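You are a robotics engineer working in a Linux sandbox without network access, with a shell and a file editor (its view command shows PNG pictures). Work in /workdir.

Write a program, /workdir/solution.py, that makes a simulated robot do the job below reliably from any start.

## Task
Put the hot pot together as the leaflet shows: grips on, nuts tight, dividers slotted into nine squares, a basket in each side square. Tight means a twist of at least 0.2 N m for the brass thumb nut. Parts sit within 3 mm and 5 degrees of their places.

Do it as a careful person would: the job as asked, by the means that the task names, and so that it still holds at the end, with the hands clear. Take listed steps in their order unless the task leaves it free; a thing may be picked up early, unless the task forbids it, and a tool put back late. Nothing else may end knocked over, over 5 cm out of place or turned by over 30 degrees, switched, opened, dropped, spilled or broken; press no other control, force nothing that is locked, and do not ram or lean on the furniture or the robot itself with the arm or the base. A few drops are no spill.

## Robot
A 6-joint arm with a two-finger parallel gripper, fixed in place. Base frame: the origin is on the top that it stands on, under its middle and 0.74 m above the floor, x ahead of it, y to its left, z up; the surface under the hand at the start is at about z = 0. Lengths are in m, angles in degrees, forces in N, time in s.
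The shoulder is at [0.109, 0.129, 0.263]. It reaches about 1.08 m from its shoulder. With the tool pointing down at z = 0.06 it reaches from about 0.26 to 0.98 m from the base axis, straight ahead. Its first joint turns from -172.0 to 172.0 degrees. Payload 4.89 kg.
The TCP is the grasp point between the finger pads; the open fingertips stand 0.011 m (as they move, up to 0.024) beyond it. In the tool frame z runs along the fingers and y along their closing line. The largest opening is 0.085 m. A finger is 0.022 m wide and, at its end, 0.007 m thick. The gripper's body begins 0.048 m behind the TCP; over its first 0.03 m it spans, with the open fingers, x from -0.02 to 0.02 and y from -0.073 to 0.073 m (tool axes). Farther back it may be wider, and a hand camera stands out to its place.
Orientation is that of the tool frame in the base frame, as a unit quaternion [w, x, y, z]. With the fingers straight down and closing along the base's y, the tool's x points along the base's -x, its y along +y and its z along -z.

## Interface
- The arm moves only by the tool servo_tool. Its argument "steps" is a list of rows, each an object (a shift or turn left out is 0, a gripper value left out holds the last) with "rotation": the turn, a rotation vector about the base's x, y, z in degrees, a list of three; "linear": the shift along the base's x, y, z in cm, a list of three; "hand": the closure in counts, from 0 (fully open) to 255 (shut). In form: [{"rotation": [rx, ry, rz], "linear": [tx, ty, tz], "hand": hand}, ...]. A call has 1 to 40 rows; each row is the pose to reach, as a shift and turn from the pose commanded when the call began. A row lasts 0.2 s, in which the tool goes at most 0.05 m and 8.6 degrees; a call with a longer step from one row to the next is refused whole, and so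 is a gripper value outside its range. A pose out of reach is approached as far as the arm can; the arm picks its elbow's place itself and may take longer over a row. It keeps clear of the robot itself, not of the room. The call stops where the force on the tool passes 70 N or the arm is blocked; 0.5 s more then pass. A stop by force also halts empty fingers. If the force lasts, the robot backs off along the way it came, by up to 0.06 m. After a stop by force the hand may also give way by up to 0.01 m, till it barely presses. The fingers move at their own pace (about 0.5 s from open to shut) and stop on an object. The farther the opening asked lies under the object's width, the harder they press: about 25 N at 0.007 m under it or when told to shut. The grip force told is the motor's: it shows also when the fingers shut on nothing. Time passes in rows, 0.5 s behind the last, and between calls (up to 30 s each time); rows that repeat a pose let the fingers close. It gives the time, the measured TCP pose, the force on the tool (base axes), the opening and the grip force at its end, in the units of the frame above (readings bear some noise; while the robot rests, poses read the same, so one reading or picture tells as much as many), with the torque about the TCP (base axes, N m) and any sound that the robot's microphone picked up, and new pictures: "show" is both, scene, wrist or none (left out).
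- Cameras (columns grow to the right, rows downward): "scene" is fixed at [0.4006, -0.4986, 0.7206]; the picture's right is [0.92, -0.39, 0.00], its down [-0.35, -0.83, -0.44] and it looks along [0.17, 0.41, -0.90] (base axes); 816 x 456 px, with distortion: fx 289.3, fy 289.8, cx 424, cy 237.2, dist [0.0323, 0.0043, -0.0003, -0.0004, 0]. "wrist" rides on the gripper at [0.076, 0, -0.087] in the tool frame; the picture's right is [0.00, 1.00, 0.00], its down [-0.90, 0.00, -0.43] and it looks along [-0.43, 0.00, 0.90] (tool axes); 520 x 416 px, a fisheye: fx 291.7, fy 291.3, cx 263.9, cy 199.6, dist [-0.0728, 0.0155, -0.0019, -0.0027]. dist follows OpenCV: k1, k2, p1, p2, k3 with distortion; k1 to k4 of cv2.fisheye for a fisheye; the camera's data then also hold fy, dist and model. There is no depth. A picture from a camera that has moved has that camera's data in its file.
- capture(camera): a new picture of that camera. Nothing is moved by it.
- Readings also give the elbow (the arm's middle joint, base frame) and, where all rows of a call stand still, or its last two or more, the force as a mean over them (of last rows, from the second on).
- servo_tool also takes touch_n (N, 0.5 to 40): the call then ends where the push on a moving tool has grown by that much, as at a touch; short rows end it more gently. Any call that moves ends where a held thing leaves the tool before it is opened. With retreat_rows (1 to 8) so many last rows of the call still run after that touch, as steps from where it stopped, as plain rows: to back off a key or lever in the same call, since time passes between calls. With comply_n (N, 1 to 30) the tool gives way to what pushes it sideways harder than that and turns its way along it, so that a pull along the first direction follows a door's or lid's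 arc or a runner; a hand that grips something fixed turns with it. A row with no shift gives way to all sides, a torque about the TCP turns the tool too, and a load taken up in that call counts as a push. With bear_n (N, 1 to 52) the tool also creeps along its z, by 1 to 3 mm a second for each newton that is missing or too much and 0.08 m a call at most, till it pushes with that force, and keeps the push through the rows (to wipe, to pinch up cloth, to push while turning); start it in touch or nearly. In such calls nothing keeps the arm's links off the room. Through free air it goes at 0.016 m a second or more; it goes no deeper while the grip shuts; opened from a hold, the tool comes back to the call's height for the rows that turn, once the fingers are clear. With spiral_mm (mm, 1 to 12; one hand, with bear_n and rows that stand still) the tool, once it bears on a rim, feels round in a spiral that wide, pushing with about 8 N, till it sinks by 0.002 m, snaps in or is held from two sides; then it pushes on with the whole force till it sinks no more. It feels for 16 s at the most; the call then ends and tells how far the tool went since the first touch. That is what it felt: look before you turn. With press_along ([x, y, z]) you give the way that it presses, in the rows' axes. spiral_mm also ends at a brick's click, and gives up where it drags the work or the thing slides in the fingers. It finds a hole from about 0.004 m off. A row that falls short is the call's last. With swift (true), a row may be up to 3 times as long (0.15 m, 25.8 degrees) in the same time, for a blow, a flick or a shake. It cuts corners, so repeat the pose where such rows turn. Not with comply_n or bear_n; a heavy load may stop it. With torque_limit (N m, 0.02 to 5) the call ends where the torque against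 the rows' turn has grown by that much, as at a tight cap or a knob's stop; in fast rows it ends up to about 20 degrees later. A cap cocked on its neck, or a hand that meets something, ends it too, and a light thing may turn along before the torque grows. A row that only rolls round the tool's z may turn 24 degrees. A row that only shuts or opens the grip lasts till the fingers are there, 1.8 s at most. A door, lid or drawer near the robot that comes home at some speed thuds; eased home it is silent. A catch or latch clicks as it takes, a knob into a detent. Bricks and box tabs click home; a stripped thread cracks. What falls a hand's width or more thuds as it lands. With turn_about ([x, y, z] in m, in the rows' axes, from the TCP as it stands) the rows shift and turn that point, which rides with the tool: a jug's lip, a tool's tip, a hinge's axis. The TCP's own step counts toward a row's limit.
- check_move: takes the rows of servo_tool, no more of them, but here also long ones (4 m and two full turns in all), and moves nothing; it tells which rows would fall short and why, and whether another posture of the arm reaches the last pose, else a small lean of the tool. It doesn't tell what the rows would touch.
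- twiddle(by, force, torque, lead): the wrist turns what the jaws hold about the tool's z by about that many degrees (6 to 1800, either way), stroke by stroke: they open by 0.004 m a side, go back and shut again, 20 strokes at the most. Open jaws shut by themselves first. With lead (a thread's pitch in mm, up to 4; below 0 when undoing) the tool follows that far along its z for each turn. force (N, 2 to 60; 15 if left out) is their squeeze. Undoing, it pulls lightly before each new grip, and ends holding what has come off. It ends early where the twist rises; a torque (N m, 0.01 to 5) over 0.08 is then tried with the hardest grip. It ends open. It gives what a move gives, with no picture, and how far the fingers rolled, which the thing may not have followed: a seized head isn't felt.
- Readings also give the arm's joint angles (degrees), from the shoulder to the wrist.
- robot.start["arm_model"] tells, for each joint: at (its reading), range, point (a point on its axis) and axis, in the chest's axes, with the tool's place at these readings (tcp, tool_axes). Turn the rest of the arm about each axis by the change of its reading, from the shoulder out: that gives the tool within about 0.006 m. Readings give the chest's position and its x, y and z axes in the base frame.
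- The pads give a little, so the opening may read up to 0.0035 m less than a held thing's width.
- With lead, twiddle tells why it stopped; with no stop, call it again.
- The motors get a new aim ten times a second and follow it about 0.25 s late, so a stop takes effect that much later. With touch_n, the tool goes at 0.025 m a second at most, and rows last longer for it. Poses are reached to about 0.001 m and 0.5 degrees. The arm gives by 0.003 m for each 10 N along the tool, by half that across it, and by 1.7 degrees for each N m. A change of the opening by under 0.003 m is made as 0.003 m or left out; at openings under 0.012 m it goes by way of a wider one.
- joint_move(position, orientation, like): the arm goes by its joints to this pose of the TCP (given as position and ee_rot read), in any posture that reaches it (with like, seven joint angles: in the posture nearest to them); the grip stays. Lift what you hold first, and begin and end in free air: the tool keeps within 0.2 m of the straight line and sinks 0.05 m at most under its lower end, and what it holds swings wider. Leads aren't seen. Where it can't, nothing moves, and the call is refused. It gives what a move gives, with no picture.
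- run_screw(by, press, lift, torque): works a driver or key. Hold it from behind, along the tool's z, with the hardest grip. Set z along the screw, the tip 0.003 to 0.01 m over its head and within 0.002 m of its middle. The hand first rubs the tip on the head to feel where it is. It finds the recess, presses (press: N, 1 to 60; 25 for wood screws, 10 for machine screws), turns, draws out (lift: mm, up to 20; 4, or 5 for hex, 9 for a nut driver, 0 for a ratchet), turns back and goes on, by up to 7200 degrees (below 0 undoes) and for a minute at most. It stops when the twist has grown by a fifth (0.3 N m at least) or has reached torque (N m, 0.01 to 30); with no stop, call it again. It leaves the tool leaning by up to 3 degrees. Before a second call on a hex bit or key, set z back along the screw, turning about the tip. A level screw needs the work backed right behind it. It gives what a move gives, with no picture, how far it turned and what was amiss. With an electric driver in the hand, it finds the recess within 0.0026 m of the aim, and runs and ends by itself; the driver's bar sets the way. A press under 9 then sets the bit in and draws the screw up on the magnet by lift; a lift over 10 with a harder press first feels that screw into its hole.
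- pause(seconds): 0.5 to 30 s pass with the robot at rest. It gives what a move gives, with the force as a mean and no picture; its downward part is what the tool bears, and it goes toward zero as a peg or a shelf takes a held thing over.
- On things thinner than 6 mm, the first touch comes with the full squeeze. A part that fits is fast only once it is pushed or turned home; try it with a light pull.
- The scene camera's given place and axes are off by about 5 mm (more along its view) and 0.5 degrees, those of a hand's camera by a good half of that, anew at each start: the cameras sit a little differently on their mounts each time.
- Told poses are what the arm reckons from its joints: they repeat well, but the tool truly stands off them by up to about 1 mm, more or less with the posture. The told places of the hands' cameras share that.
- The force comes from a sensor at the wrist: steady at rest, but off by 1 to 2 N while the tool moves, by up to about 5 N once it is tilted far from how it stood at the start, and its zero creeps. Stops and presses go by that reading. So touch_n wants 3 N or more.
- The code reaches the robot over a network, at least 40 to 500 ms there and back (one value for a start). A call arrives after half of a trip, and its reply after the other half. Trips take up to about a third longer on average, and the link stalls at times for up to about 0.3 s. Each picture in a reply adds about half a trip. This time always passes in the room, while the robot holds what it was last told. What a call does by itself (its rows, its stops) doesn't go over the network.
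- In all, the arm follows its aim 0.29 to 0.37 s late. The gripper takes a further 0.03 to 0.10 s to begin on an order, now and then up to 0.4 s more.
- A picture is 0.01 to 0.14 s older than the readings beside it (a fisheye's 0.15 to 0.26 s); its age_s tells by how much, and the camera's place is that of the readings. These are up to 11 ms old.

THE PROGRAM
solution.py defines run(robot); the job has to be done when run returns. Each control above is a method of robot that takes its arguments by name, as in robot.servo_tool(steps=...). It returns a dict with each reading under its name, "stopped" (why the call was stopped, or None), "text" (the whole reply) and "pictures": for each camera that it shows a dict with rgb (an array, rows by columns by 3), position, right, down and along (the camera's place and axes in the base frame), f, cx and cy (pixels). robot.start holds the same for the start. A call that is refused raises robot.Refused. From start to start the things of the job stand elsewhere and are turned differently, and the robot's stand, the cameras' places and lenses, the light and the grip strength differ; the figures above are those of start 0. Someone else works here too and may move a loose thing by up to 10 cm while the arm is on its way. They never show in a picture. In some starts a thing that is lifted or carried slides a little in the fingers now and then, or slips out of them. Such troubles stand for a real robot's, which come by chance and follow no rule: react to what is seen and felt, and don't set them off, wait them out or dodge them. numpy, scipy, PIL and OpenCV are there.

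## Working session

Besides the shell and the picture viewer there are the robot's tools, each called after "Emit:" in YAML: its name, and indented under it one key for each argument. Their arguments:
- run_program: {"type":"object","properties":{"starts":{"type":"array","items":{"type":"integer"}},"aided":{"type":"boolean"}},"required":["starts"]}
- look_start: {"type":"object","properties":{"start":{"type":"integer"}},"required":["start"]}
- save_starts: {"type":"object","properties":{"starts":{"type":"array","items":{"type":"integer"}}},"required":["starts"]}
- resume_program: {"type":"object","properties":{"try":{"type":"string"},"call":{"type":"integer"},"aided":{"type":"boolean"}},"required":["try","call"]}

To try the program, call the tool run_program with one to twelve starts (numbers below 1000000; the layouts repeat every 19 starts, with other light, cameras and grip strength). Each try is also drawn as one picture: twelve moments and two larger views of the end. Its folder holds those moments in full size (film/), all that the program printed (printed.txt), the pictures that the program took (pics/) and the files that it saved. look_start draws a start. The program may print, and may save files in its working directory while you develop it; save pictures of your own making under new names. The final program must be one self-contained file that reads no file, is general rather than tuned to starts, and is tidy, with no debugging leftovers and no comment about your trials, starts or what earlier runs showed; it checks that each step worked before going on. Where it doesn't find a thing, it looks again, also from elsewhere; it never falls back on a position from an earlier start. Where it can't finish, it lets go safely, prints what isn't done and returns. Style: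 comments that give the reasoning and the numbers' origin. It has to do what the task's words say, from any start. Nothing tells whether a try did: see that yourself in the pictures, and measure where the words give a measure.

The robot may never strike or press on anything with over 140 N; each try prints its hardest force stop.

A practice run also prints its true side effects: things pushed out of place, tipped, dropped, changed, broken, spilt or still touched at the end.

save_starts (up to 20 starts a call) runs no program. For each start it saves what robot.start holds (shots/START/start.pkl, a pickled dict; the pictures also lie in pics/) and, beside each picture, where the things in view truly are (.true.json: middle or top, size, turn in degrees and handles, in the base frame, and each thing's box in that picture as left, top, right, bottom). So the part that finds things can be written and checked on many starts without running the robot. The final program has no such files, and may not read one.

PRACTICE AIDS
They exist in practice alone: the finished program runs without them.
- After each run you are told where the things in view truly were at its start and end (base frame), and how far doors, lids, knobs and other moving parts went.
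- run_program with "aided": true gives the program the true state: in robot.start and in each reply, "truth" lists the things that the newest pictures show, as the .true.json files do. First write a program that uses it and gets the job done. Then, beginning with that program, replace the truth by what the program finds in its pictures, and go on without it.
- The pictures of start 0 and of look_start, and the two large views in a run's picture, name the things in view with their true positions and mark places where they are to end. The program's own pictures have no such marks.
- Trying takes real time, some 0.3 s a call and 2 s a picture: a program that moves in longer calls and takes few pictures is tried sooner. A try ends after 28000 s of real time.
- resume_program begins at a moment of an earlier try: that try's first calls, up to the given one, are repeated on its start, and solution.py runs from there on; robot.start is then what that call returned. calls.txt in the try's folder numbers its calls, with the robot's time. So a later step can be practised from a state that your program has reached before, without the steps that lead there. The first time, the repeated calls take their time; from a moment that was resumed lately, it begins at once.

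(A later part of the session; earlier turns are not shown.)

```bash
cd /workdir; mkdir -p dev; cat > dev/base.py <<'EOF'
import math, pickle
import numpy as np
import cv2
from scipy.spatial.transform import Rotation as Rot

def quat_R(q):
    return Rot.from_quat([q[1], q[2], q[3], q[0]]).as_matrix()
def R_quat(R):
    x,y,z,w=Rot.from_matrix(R).as_quat(); return [w,x,y,z]
def Rz(d):
    return Rot.from_euler('z', d, degrees=True).as_matrix()
def down(yaw, pitch=0.0):
    """tool down, camera looks toward heading yaw; pitch leans the fingers toward heading"""
    return Rz(yaw) @ Rot.from_euler('y', -pitch, degrees=True).as_matrix() @ np.diag([-1., 1., -1.])

class Arm:
    def __init__(s, robot):
        s.r = robot; s.last = robot.start
        s.p = np.array(s.last['position']); s.R = quat_R(s.last['ee_rot']); s.log=[]
    def take(s, r):
        s.last = r; return r
    def rows(s, p, R, step=0.045, turn=8.0):
        rv = Rot.from_matrix(R @ s.R.T).as_rotvec(degrees=True); d = np.array(p) - s.p
        n = max(1, math.ceil(np.linalg.norm(d)/step), math.ceil(np.linalg.norm(rv)/turn))
        return [{'linear': list(d*100*(i+1)/n), 'rotation': list(rv*(i+1)/n)} for i in range(n)]
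    def move(s, p, R=None, hand=None, step=0.045, turn=8.0, hold=0, **kw):
        R = s.R if R is None else R
        rows = s.rows(p, R, step, turn)
        rows += [dict(rows[-1]) for _ in range(hold)]
        if hand is not None:
            for w in rows: w['hand'] = hand
        r = s.take(s.r.servo_tool(steps=rows, **kw))
        if r['stopped']:
            print('STOP', r['stopped'])
            s.p = np.array(r['position']); s.R = quat_R(r['ee_rot'])
        else:
            s.p = np.array(p, float); s.R = R
        return r
    def snap(s, name, cam='wrist'):
        r = s.r.capture(camera=cam)
        pic = r['pictures'][cam]
        pickle.dump({'pic':pic,'r':{k:v for k,v in r.items() if k!='pictures'},'last':{k:v for k,v in s.last.items() if k!='pictures'}}, open(name+'.pkl','wb'))
        return pic
    def look_at(s, pt, dist, yaw, pitch=0, name=None):
        R = down(yaw, pitch)
        al = R @ np.array([-0.43,0,0.903]); c = R @ np.array([0.076,0,-0.087])
        s.move(np.array(pt) - al*dist - c, R, hold=1)
        return s.snap(name)
EOF
cat > dev/e1.py <<'EOF'
def run(robot):
    a = Arm(robot)
    print(robot.start['text'])
    r=a.move([0.3,-0.5,0.3]); print(r['text']); print({k:v for k,v in r.items() if k not in('text','pictures')})
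    # leaflet
    a.look_at([0.583,-0.55,0.13],0.33,7,25,'leaf')
    for i,dy in enumerate((0.12,0,-0.12)):
        for j,z in enumerate((0.19,0.08)):
            a.look_at([0.55+(z-0.13)*0.45-dy*0.12,-0.55+dy,z],0.2,7,25,f'leaf{i}{j}')
    a.move([0.3,-0.5,0.3],down(0))
    a.look_at([0.303,-0.489,0.04],0.3,0,-20,'pot_top')
    a.look_at([0.31,-0.35,0.07],0.15,0,0,'lug0')
    a.look_at([0.31,-0.39,0.05],0.18,87,10,'lug1')
    a.look_at([0.276,-0.2,0.04],0.25,87,0,'rack0')
    a.look_at([0.276,-0.25,0.04],0.2,87,25,'rack1')
    a.look_at([0.276,-0.2,0.04],0.22,0,0,'rack2')
    a.move([0.2,-0.5,0.3],down(0))
    a.look_at([0.12,-0.596,0.01],0.15,-30,0,'grip')
    a.move([0.2,-0.6,0.3],down(-30))
    a.look_at([0.059,-0.72,0.05],0.22,-100,20,'basket')
    a.move([0.15,-0.8,0.3],down(-90))
    a.look_at([0.178,-0.879,0.01],0.15,-90,0,'nut')
EOF
cat dev/base.py dev/e1.py > solution.py
```

```text
(no output)
```

Emit:
run_program:
  starts: [3]
  aided: true

```text
start 3: the program ran to its end; ended at 42 s after 37 calls; force stops 0; side effects: none; picture: runs/003_start3/film.png
truly, at the start (base frame, m): hot pot middle [0.303, -0.489, 0.042], turned -93.0 degrees; divider middle [0.279, -0.131, 0.039], turned -3.0 degrees; divider middle [0.277, -0.171, 0.039], turned -3.0 degrees; divider middle [0.275, -0.211, 0.039], turned -3.0 degrees; divider middle [0.273, -0.251, 0.039], turned -3.0 degrees; dipping basket middle [0.47, -0.878, 0.055], turned -160.0 degrees; dipping basket middle [0.059, -0.72, 0.055], turned 114.0 degrees; dipping basket middle [0.402, -0.712, 0.055], turned 48.0 degrees; dipping basket middle [0.224, -0.769, 0.055], turned 94.0 degrees; wooden grip middle [0.12, -0.596, 0.007], turned 59.0 degrees; wooden grip middle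 [0.338, -0.981, 0.007], turned -143.0 degrees; brass thumb nut middle [0.178, -0.879, 0.007], turned 33.0 degrees; brass thumb nut middle [0.358, -0.872, 0.007], turned 176.0 degrees; leaflet middle [0.583, -0.55, 0.133], turned -83.0 degrees
truly, at the end (base frame, m): hot pot middle [0.303, -0.489, 0.042], turned -93.0 degrees; divider middle [0.277, -0.171, 0.039], turned -3.0 degrees; divider middle [0.275, -0.211, 0.039], turned -3.0 degrees; divider middle [0.273, -0.251, 0.039], turned -3.0 degrees; dipping basket middle [0.47, -0.878, 0.055], turned -160.0 degrees; dipping basket middle [0.059, -0.72, 0.055], turned 114.0 degrees; dipping basket middle [0.402, -0.712, 0.055], turned 48.0 degrees; dipping basket middle [0.224, -0.769, 0.055], turned 94.0 degrees; wooden grip middle [0.12, -0.596, 0.007], turned 59.0 degrees; wooden grip middle [0.338, -0.981, 0.007], turned -143.0 degrees; brass thumb nut middle [0.178, -0.879, 0.007], turned 33.0 degrees; brass thumb nut middle [0.358, -0.872, 0.007], turned 176.0 degrees
': [-0.8, -0.4, 0.0], 'ft_torque': [0.05, -0.11, -0.01], 'opening': 0.0851, 'grip_force': 0.0, 'joint angles': [-78.3, 9.6, 0.0, 101.3, 111.0, 90.1, -78.3], 'elbow': [0.081, -0.068, 0.682], "joints allow a turn about the tool's z of": [250.0, -90.0], 'chest position': [-0.0002, 0.0001, 0.2628], 'chest axes': [[1.0, 0.0, 0.0], [0.0, 1.0, 0.0], [0.0, 0.0, 1.0]], 'truth': [{'name': 'hot pot', 'centre': [0.303, -0.489, 0.042], 'size': [0.32, 0.227, 0.084], 'yaw': -93.0, 'tilt': 0, 'foot_top_z': [0.0, 0.084]}, {'name': 'divider', 'centre': [0.279, -0.131, 0.039], 'size': [0.206, 0.002, 0.058], 'yaw': -3.0, 'tilt': 0, 'foot_top_z': [0.01, 0.068]}, {'name': 'divider', 'centre': [0.277, -0.171, 0.039], 'size': [0.206, 0.002, 0.058], 'yaw': -3.0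, 'tilt': 0, 'foot_top_z': [0.01, 0.068]}, {'name': 'divider', 'centre': [0.275, -0.211, 0.039], 'size': [0.206, 0.002, 0.058], 'yaw': -3.0, 'tilt': 180, 'foot_top_z': [0.01, 0.068]}, {'name': 'divider', 'centre': [0.273, -0.251, 0.039], 'size': [0.206, 0.002, 0.058], 'yaw': -3.0, 'tilt': 180, 'foot_top_z': [0.01, 0.068]}, {'name': 'dipping basket', 'centre': [0.47, -0.878, 0.055], 'size': [0.054, 0.054, 0.11], 'yaw': -160.0, 'tilt': 0, 'foot_top_z': [0.0, 0.11]}, {'name': 'dipping basket', 'centre': [0.059, -0.72, 0.055], 'size': [0.054, 0.054, 0.11], 'yaw': 114.0, 'tilt': 0, 'foot_top_z': [0.0, 0.11]}, {'name': 'dipping basket', 'centre': [0.402, -0.712, 0.055], 'size': [0.054, 0.054, 0.11], 'yaw': 48.0, 'tilt': 0, 'foot_top_z': [0.0, 0.11]}, {'name': 'dipping basket', 'centre': [0.224, -0.769, 0.055], 'size': [0.054, 0.054, 0.11], 'yaw': 94.0, 'tilt': 0, 'foot_top_z': [0.0, 0.11]}, {'name': 'wooden grip', 'centre': [0.12, -0.596, 0.007], 'size': [0.028, 0.08, 0.014], 'yaw': 59.0, 'tilt': 0, 'foot_top_z': [0.0, 0.014]}, {'name': 'wooden grip', 'centre': [0.338, -0.981, 0.007], 'size': [0.028, 0.08, 0.014], 'yaw': -143.0, 'tilt': 0, 'foot_top_z': [0.0, 0.014]}, {'name': 'brass thumb nut', 'centre': [0.178, -0.879, 0.007], 'size': [0.026, 0.026, 0.014], 'yaw': 33.0, 'tilt': 0, 'foot_top_z': [0.0, 0.014]}, {'name': 'brass thumb nut', 'centre': [0.358, -0.872, 0.007], 'size': [0.026, 0.026, 0.014], 'yaw': 176.0, 'tilt': 0, 'foot_top_z': [0.0, 0.014]}, {'name': 'leaflet', 'centre': [0.583, -0.55, 0.133], 'size': [0.42, 0.193, 0.265], 'yaw': -83.0, 'tilt': 0, 'foot_top_z': [0.0, 0.265]}, {'name': 'divider rack', 'centre': [0.276, -0.191, 0.014], 'size': [0.16, 0.14, 0.028], 'yaw': -93.0, 'tilt': 0, 'foot_top_z': [0.0, 0.028]}]}
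```

```bash
cd /workdir; ls runs/003_start3 runs/003_start3/*/; head -c 1500 runs/003_start3/printed.txt; cat runs/003_start3/calls.txt | head; cat > dev/sheet.py <<'EOF'
import sys,pickle,cv2,numpy as np
# usage: sheet.py out scale cols files...
out,sc,cols=sys.argv[1],float(sys.argv[2]),int(sys.argv[3]); ims=[]
for f in sys.argv[4:]:
    rot=f.endswith('@'); f=f.rstrip('@')
    if f.endswith('.pkl'): im=pickle.load(open(f,'rb'))['pic']['rgb'][:,:,::-1].copy()
    else: im=cv2.imread(f)
    if rot: im=im[::-1,::-1].copy()
    im=cv2.resize(im,None,fx=sc,fy=sc,interpolation=cv2.INTER_CUBIC)
    cv2.putText(im,f.split('/')[-1][:-4],(5,20),0,0.6,(0,255,255),2); ims.append(im)
H=max(i.shape[0] for i in ims);W=max(i.shape[1] for i in ims)
ims=[cv2.copyMakeBorder(i,0,H-i.shape[0],0,W-i.shape[1],0) for i in ims]
while len(ims)%cols: ims.append(ims[0]*0)
cv2.imwrite(out,np.vstack([np.hstack(ims[i:i+cols]) for i in range(0,len(ims),cols)]))
EOF
R=runs/003_start3; python3 dev/sheet.py v/a.png 1.6 2 $R/leaf.pkl@ $R/leaf00.pkl@ $R/leaf20.pkl@ $R/leaf11.pkl@
```

```text
runs/003_start3:
basket.pkl
calls.txt
film
film.png
grip.pkl
leaf.pkl
leaf00.pkl
leaf01.pkl
leaf10.pkl
leaf11.pkl
leaf20.pkl
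leaf21.pkl
lug0.pkl
lug1.pkl
nut.pkl
pics
pot_top.pkl
printed.txt
rack0.pkl
rack1.pkl
rack2.pkl
solution.py

runs/003_start3/film/:
00_0s.png
01_6s.png
02_6s.png
03_11s.png
04_16s.png
05_23s.png
06_23s.png
07_28s.png
08_35s.png
09_42s.png
10_42s.png
11_42s.png

runs/003_start3/pics/:
000_scene.json
000_scene.png
000_wrist.json
000_wrist.png
003_wrist.json
003_wrist.png
005_wrist.json
005_wrist.png
008_wrist.json
008_wrist.png
010_wrist.json
010_wrist.png
012_wrist.json
012_wrist.png
015_wrist.json
015_wrist.png
017_wrist.json
017_wrist.png
021_wrist.json
021_wrist.png
023_wrist.json
023_wrist.png
025_wrist.json
025_wrist.png
028_wrist.json
028_wrist.png
030_wrist.json
030_wrist.png
033_wrist.json
033_wrist.png
036_wrist.json
036_wrist.png
040_wrist.json
040_wrist.png
044_wrist.json
044_wrist.png
clock: 0.0
position: [0.2751, -0.551, 0.3044]
ee_rot: [0.0, 0.0, 1.0, 0.0]
ft_force: [0.0, 0.0, 0.0]
ft_torque: [0.0, 0.0, 0.0]
opening: 0.0851
grip_force: 0.1
joint angles: [-81.8, 14.4, 0.0, 94.7, 109.1, 90.0, -81.8]
elbow: [0.0819, -0.1029, 0.6752]
chest position: [-0.0002, 0.0001, 0.2628]
chest axes: [[1.0, 0.0, 0.0], [0.0, 1.0, 0.0], [0.0, 0.0, 1.0]]
clock: 1.1
position: [0.2996, -0.4996, 0.3002]
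ee_rot: [0.0, 0.0, 1.0, -0.002]
ft_force: [-0.8, -0.4, 0.0]
ft_torque: [0.05, -0.11, -0.01]
opening: 0.0851
grip_force: 0.0
joint angles: [-78.3, 9.6, 0.0, 101.3, 111.0, 90.1, -78.3]
elbow: [0.081, -0.068, 0.682]
joints allow a turn about the tool's z of: [250.0, -90.0]
chest position: [-0.0002, 0.0001, 0.2628]
chest axes: [[1.0, 0.0, 0.0], [0.0, 1.0, 0.0], [0.0, 0.0, 1.0]]
{'stopped': None, 'clock': 1.1, 'position': [0.2996, -0.4996, 0.3002], 'ee_rot': [0.0, 0.0, 1.0, -0.002], 'ft_force': [-0.8, -0.4, 0.0], 'ft_torque': [0.05, -0.11, -0.01], 'opening': 0.0851, 'grip_force': 0.0, 'joint angles': [-78.3, 9.6, 0.0, 101.3, 111.0, 90.1, -78.3], 'elbow': [0.081, -0.068, 0.682], "joints allow a turn about the tool's z of": [250.0, -90.0], 'chest position': [-0.0002, 0.0001, 0.2628], 'chest axes': [[1.0, 0.0, 0.0], [0.0, 1.0, 0.0], [0.0, 0.0, 1.0]], 'truth': [{'name': 'hot pot', 'centre': [0.303, -0.489, 0.042], 'size': [0.32, 0.227, 0.084], 'yaw': -93.0, 'tilt': 0, 'foot_top_z': [0.0, 0.084]}, {'name': 'divider', 'centre': [0.279, -0.131, 0.039], 'size': [0.206, 0.002, 0.058], 'yaw': 1 1.1 s servo_tool
2 2.8 s servo_tool
3 2.9 s capture
4 4.7 s servo_tool
5 4.7 s capture
6 6.2 s servo_tool
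7 6.3 s capture
8 8.0 s servo_tool
9 8.0 s capture
10 9.5 s servo_tool
```

View /workdir/v/a.png

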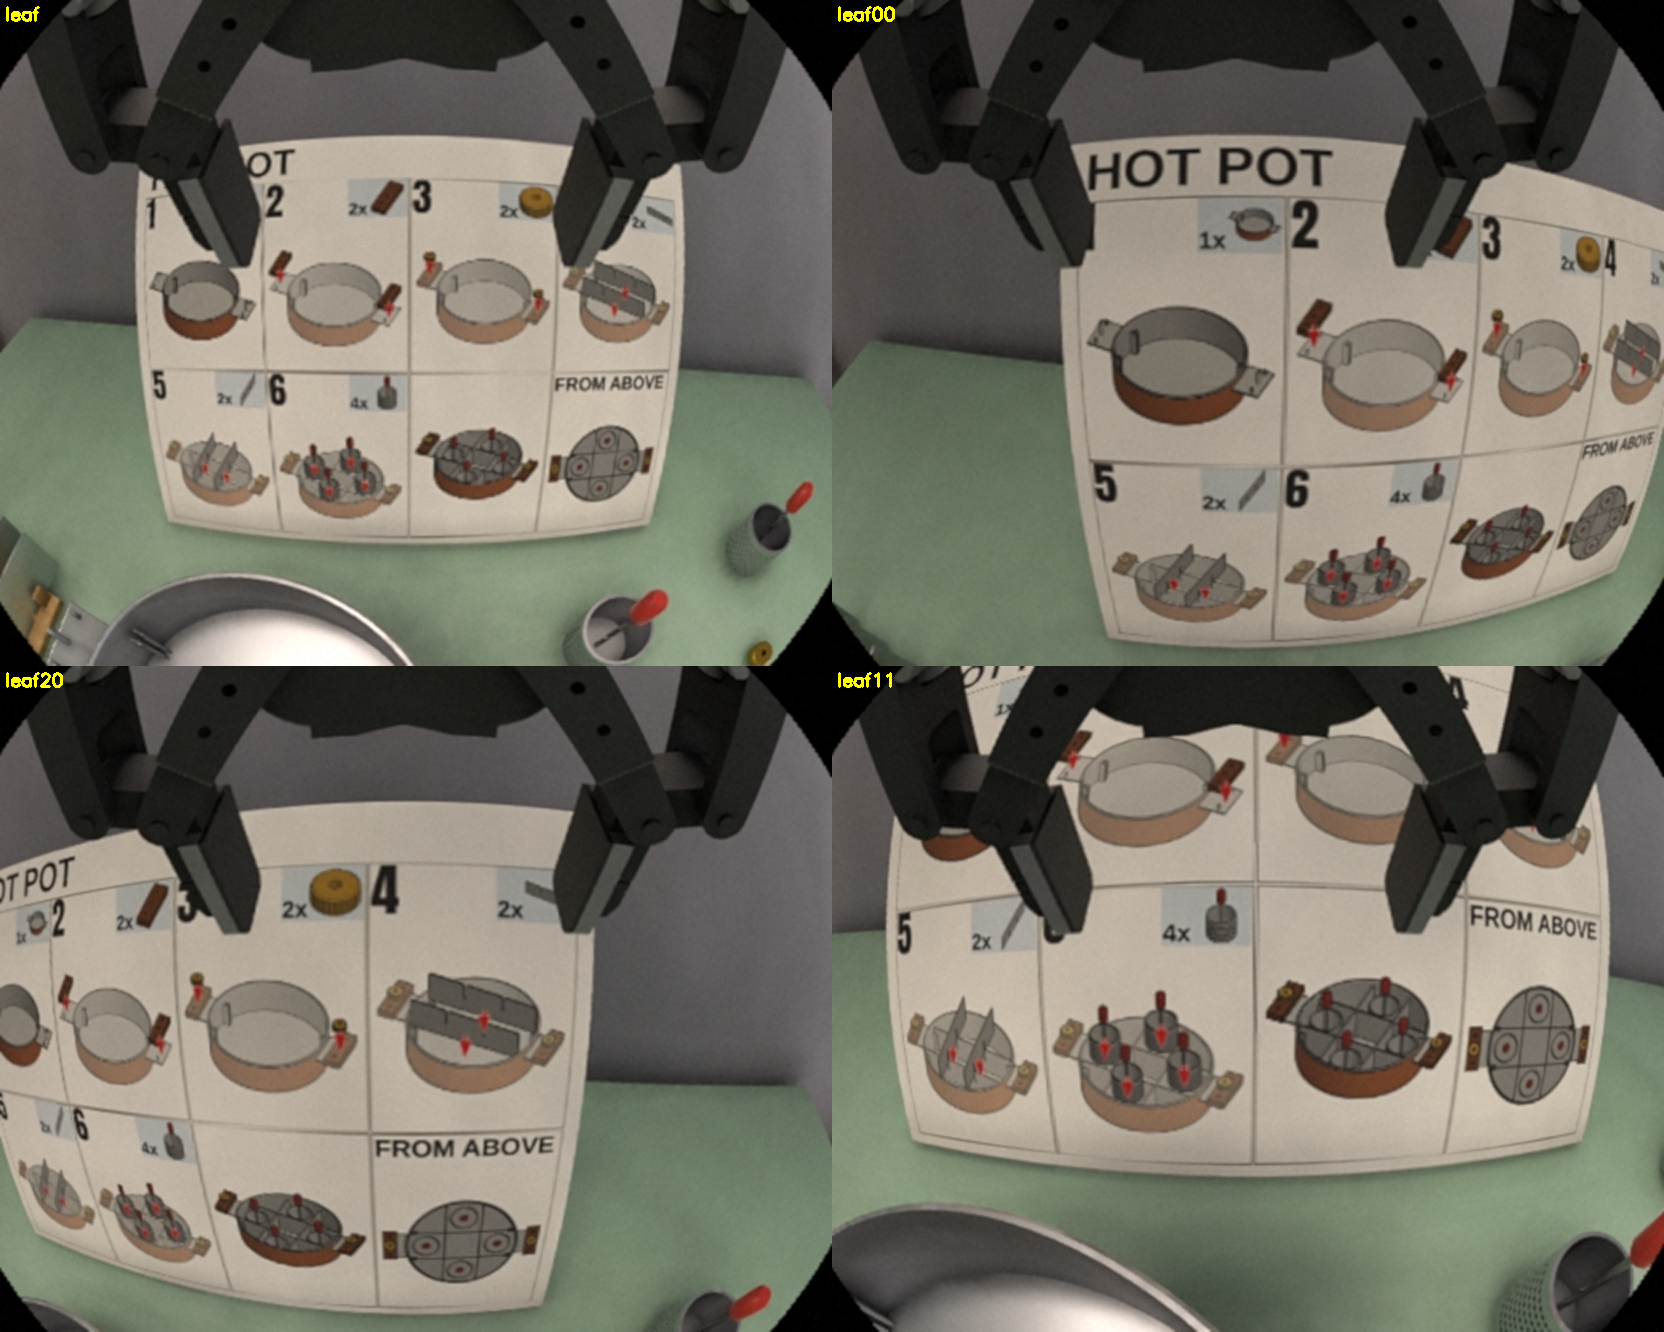

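```bash
cd /workdir; R=runs/003_start3; python3 dev/sheet.py v/a.png 1.6 2 $R/pot_top.pkl@ $R/lug0.pkl@ $R/lug1.pkl@ $R/rack0.pkl@;  python3 dev/sheet.py v/b.png 1.6 2 $R/rack1.pkl@ $R/rack2.pkl@ $R/grip.pkl@ $R/basket.pkl@ $R/nut.pkl@
```

```text
(no output)
```

View /workdir/v/a.png

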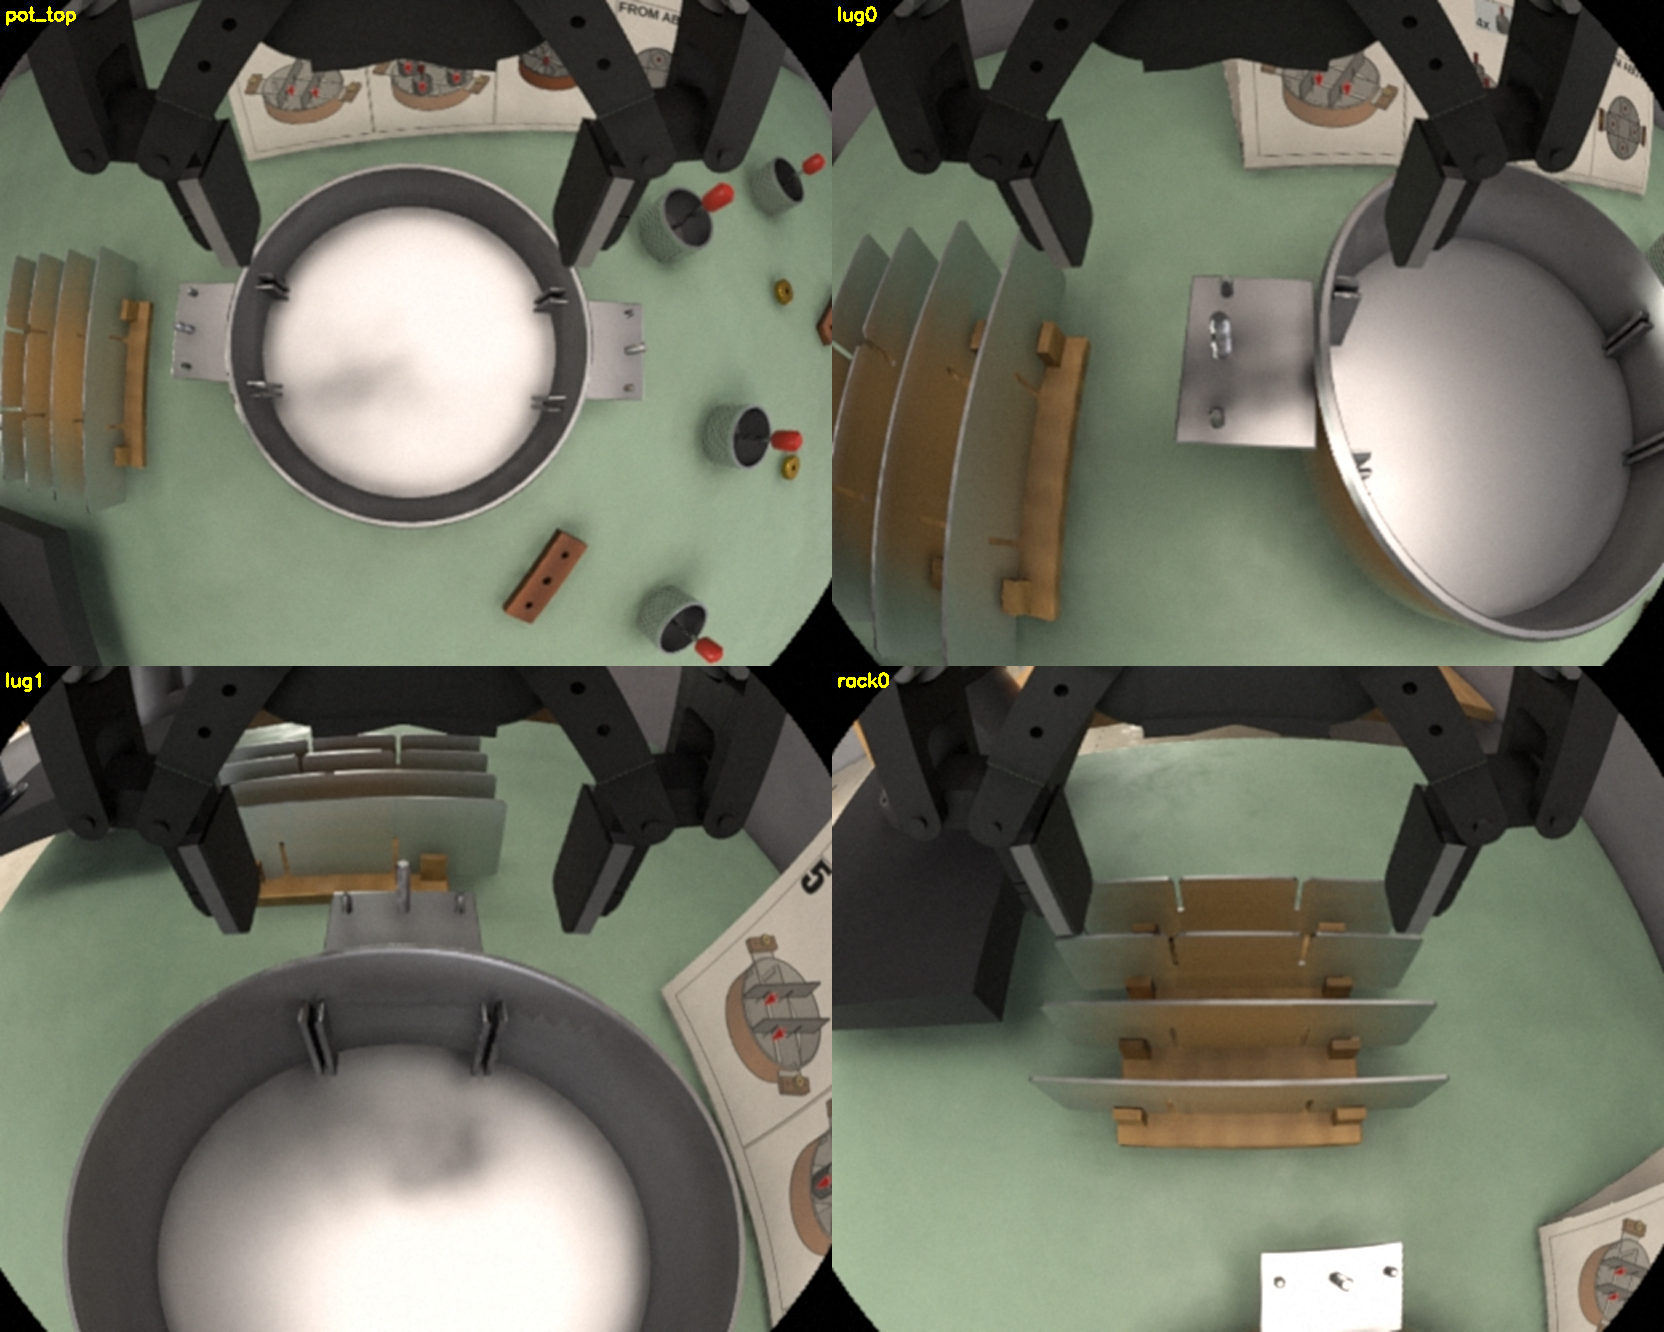

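View /workdir/v/b.png

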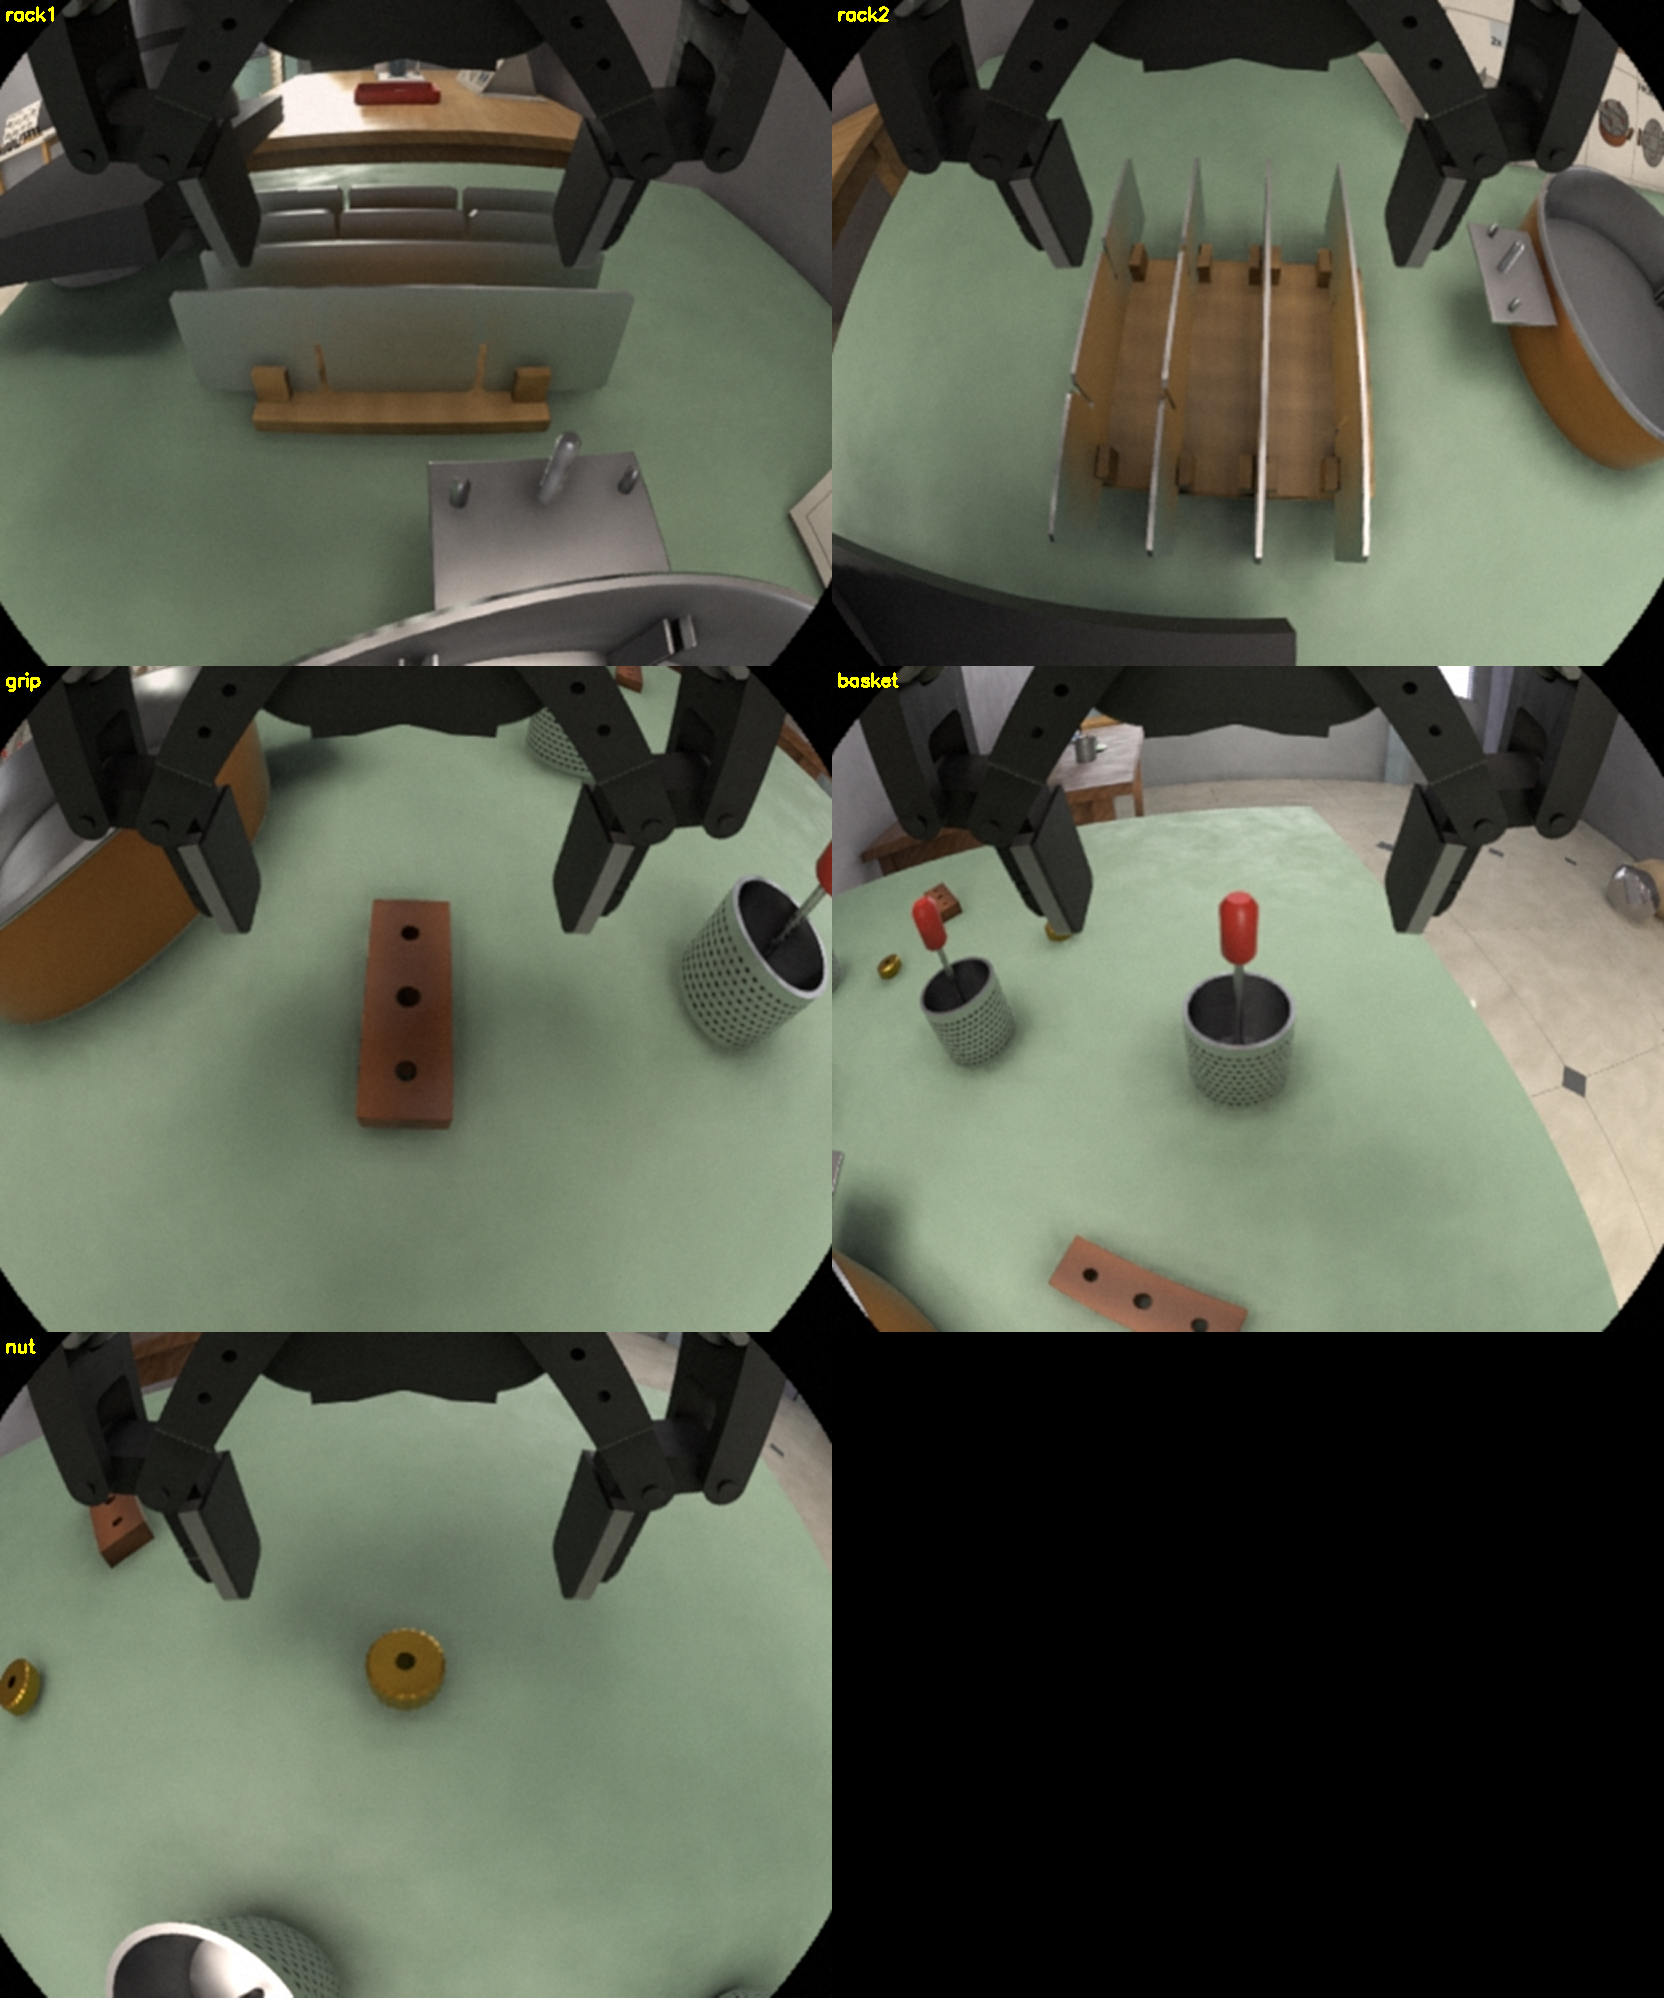

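View /workdir/runs/003_start3/film.png

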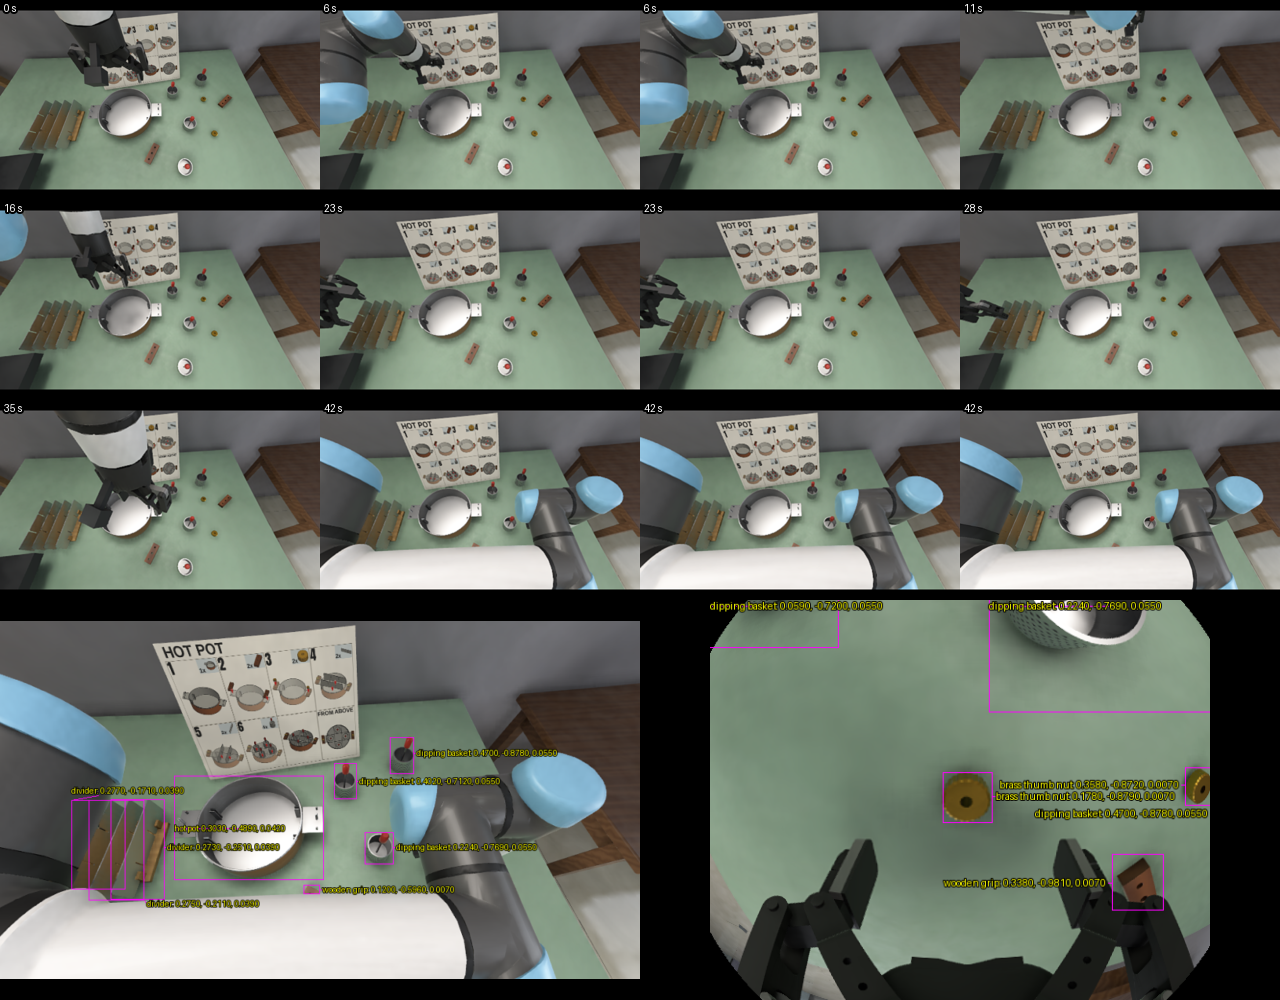

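```bash
cd /workdir; cat > dev/e2.py <<'EOF'
def run(robot):
    a = Arm(robot)
    C=np.array([0.303,-0.489,0.0]); yaw=-93
    u=Rz(yaw)@[1,0,0]; v=Rz(yaw)@[0,1,0]
    a.move([0.3,-0.5,0.3])
    k=0
    for y in (87,42,-3,-48,-93,-138,-183,-228):
        a.look_at(C+[0,0,0.05],0.27,y,-20,f'pot{k}'); k+=1
    a.move([0.3,-0.5,0.28],down(-183))
    L=C+u*0.146+[0,0,0.07]
    for y,p in ((-183,-20),(-183,15),(-138,0),(-93,-20),(-93,20),(-48,0),(-3,-20),(-3,15),(42,0),(87,0),(87,25)):
        a.look_at(L,0.155,y,p,f'lug{k}'); k+=1
    G=C+u*0.10+v*0.035+[0,0,0.05]
    a.move(G+[0,0,0.15],down(0))
    for y,p in ((-3,-25),(-48,-10),(-93,-25),(-93,0),(-93,20),(-183,-25)):
        a.look_at(G,0.17,y,p,f'gd{k}'); k+=1
    a.move([0.3,-0.5,0.28],down(-90))
    a.move([0.3,-0.5,0.28],down(0))
    a.look_at([0.51,-0.71,0.075],0.17,7,30,'above0')
    a.look_at([0.51,-0.71,0.075],0.17,7,15,'above1')
    a.move([0.3,-0.5,0.28],down(0))
    D=np.array([0.276,-0.191,0.05])
    for y,p in ((-3,-25),(-3,0),(42,-10),(87,-25),(87,10),(-48,-10),(-93,-25)):
        a.look_at(D,0.21,y,p,f'rack{k}'); k+=1
    a.move([0.35,-0.4,0.28],down(0))
    for h in (0,64,128,160,192,224,255):
        r=a.move(a.p,hand=h,hold=2); print(h,r['opening'],r['grip_force'])
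        if h in (0,160,255): a.snap(f'hand{h}')
    a.snap('scene','scene')
EOF
cat dev/base.py dev/e2.py > solution.py
```

```text
(no output)
```

Emit:
run_program:
  starts: [3]

```text
start 3: the program ran to its end; ended at 102 s after 86 calls; force stops 0; side effects: none; picture: runs/004_start3/film.png
truly, at the start (base frame, m): hot pot middle [0.303, -0.489, 0.042], turned -93.0 degrees; divider middle [0.279, -0.131, 0.039], turned -3.0 degrees; divider middle [0.277, -0.171, 0.039], turned -3.0 degrees; divider middle [0.275, -0.211, 0.039], turned -3.0 degrees; divider middle [0.273, -0.251, 0.039], turned -3.0 degrees; dipping basket middle [0.47, -0.878, 0.055], turned -160.0 degrees; dipping basket middle [0.059, -0.72, 0.055], turned 114.0 degrees; dipping basket middle [0.402, -0.712, 0.055], turned 48.0 degrees; dipping basket middle [0.224, -0.769, 0.055], turned 94.0 degrees; wooden grip middle [0.12, -0.596, 0.007], turned 59.0 degrees; wooden grip middle [0.338, -0.981, 0.007], turned -143.0 degrees; brass thumb nut middle [0.178, -0.879, 0.007], turned 33.0 degrees; brass thumb nut middle [0.358, -0.872, 0.007], turned 176.0 degrees; leaflet middle [0.583, -0.55, 0.133], turned -83.0 degrees
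truly, at the end (base frame, m): hot pot middle [0.303, -0.489, 0.042], turned -93.0 degrees; divider middle [0.279, -0.131, 0.039], turned -3.0 degrees; divider middle [0.277, -0.171, 0.039], turned -3.0 degrees; divider middle [0.275, -0.211, 0.039], turned -3.0 degrees; divider middle [0.273, -0.251, 0.039], turned -3.0 degrees; dipping basket middle [0.47, -0.878, 0.055], turned -160.0 degrees; dipping basket middle [0.059, -0.72, 0.055], turned 114.0 degrees; dipping basket middle [0.402, -0.712, 0.055], turned 48.0 degrees; dipping basket middle [0.224, -0.769, 0.055], turned 94.0 degrees; wooden grip middle [0.12, -0.596, 0.007], turned 59.0 degrees; wooden grip middle [0.338, -0.981, 0.007], turned -143.0 degrees; brass thumb nut middle [0.178, -0.879, 0.007], turned 33.0 degrees; brass thumb nut middle [0.358, -0.872, 0.007], turned 176.0 degrees; leaflet middle [0.583, -0.55, 0.133], turned -83.0 degrees; divider rack middle [0.276, -0.191, 0.014], turned -93.0 degrees
0 0.0851 0.1
64 0.064 0.1
128 0.0419 0.0
160 0.032 0.1
192 0.0211 0.1
224 0.0099 0.0
255 0.0 19.5
```

```bash
cd /workdir; R=runs/004_start3; python3 dev/sheet.py v/a.png 1.0 4 $(for i in 0 1 2 3 8 9 10 11 12 13 14 15 16 17 18 19; do ls $R/[plg]*[a-z]$i.pkl; done); python3 dev/sheet.py v/b.png 1.0 4 $R/gd2*.pkl $R/above*.pkl $R/rack*.pkl $R/hand160.pkl $R/hand255.pkl; cat $R/pics/003_wrist.json
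```

```text
{"position": [0.3016, -0.5154, 0.319], "right": [-0.9986, 0.0525, -0.0004], "down": [0.0521, 0.994, 0.0963], "along": [0.0055, 0.0961, -0.9954], "f": 291.7, "cx": 263.9, "cy": 199.6, "fy": 291.3, "dist": [-0.0728, 0.0155, -0.0019, -0.0027], "model": "fisheye", "age_s": 0.214}
```

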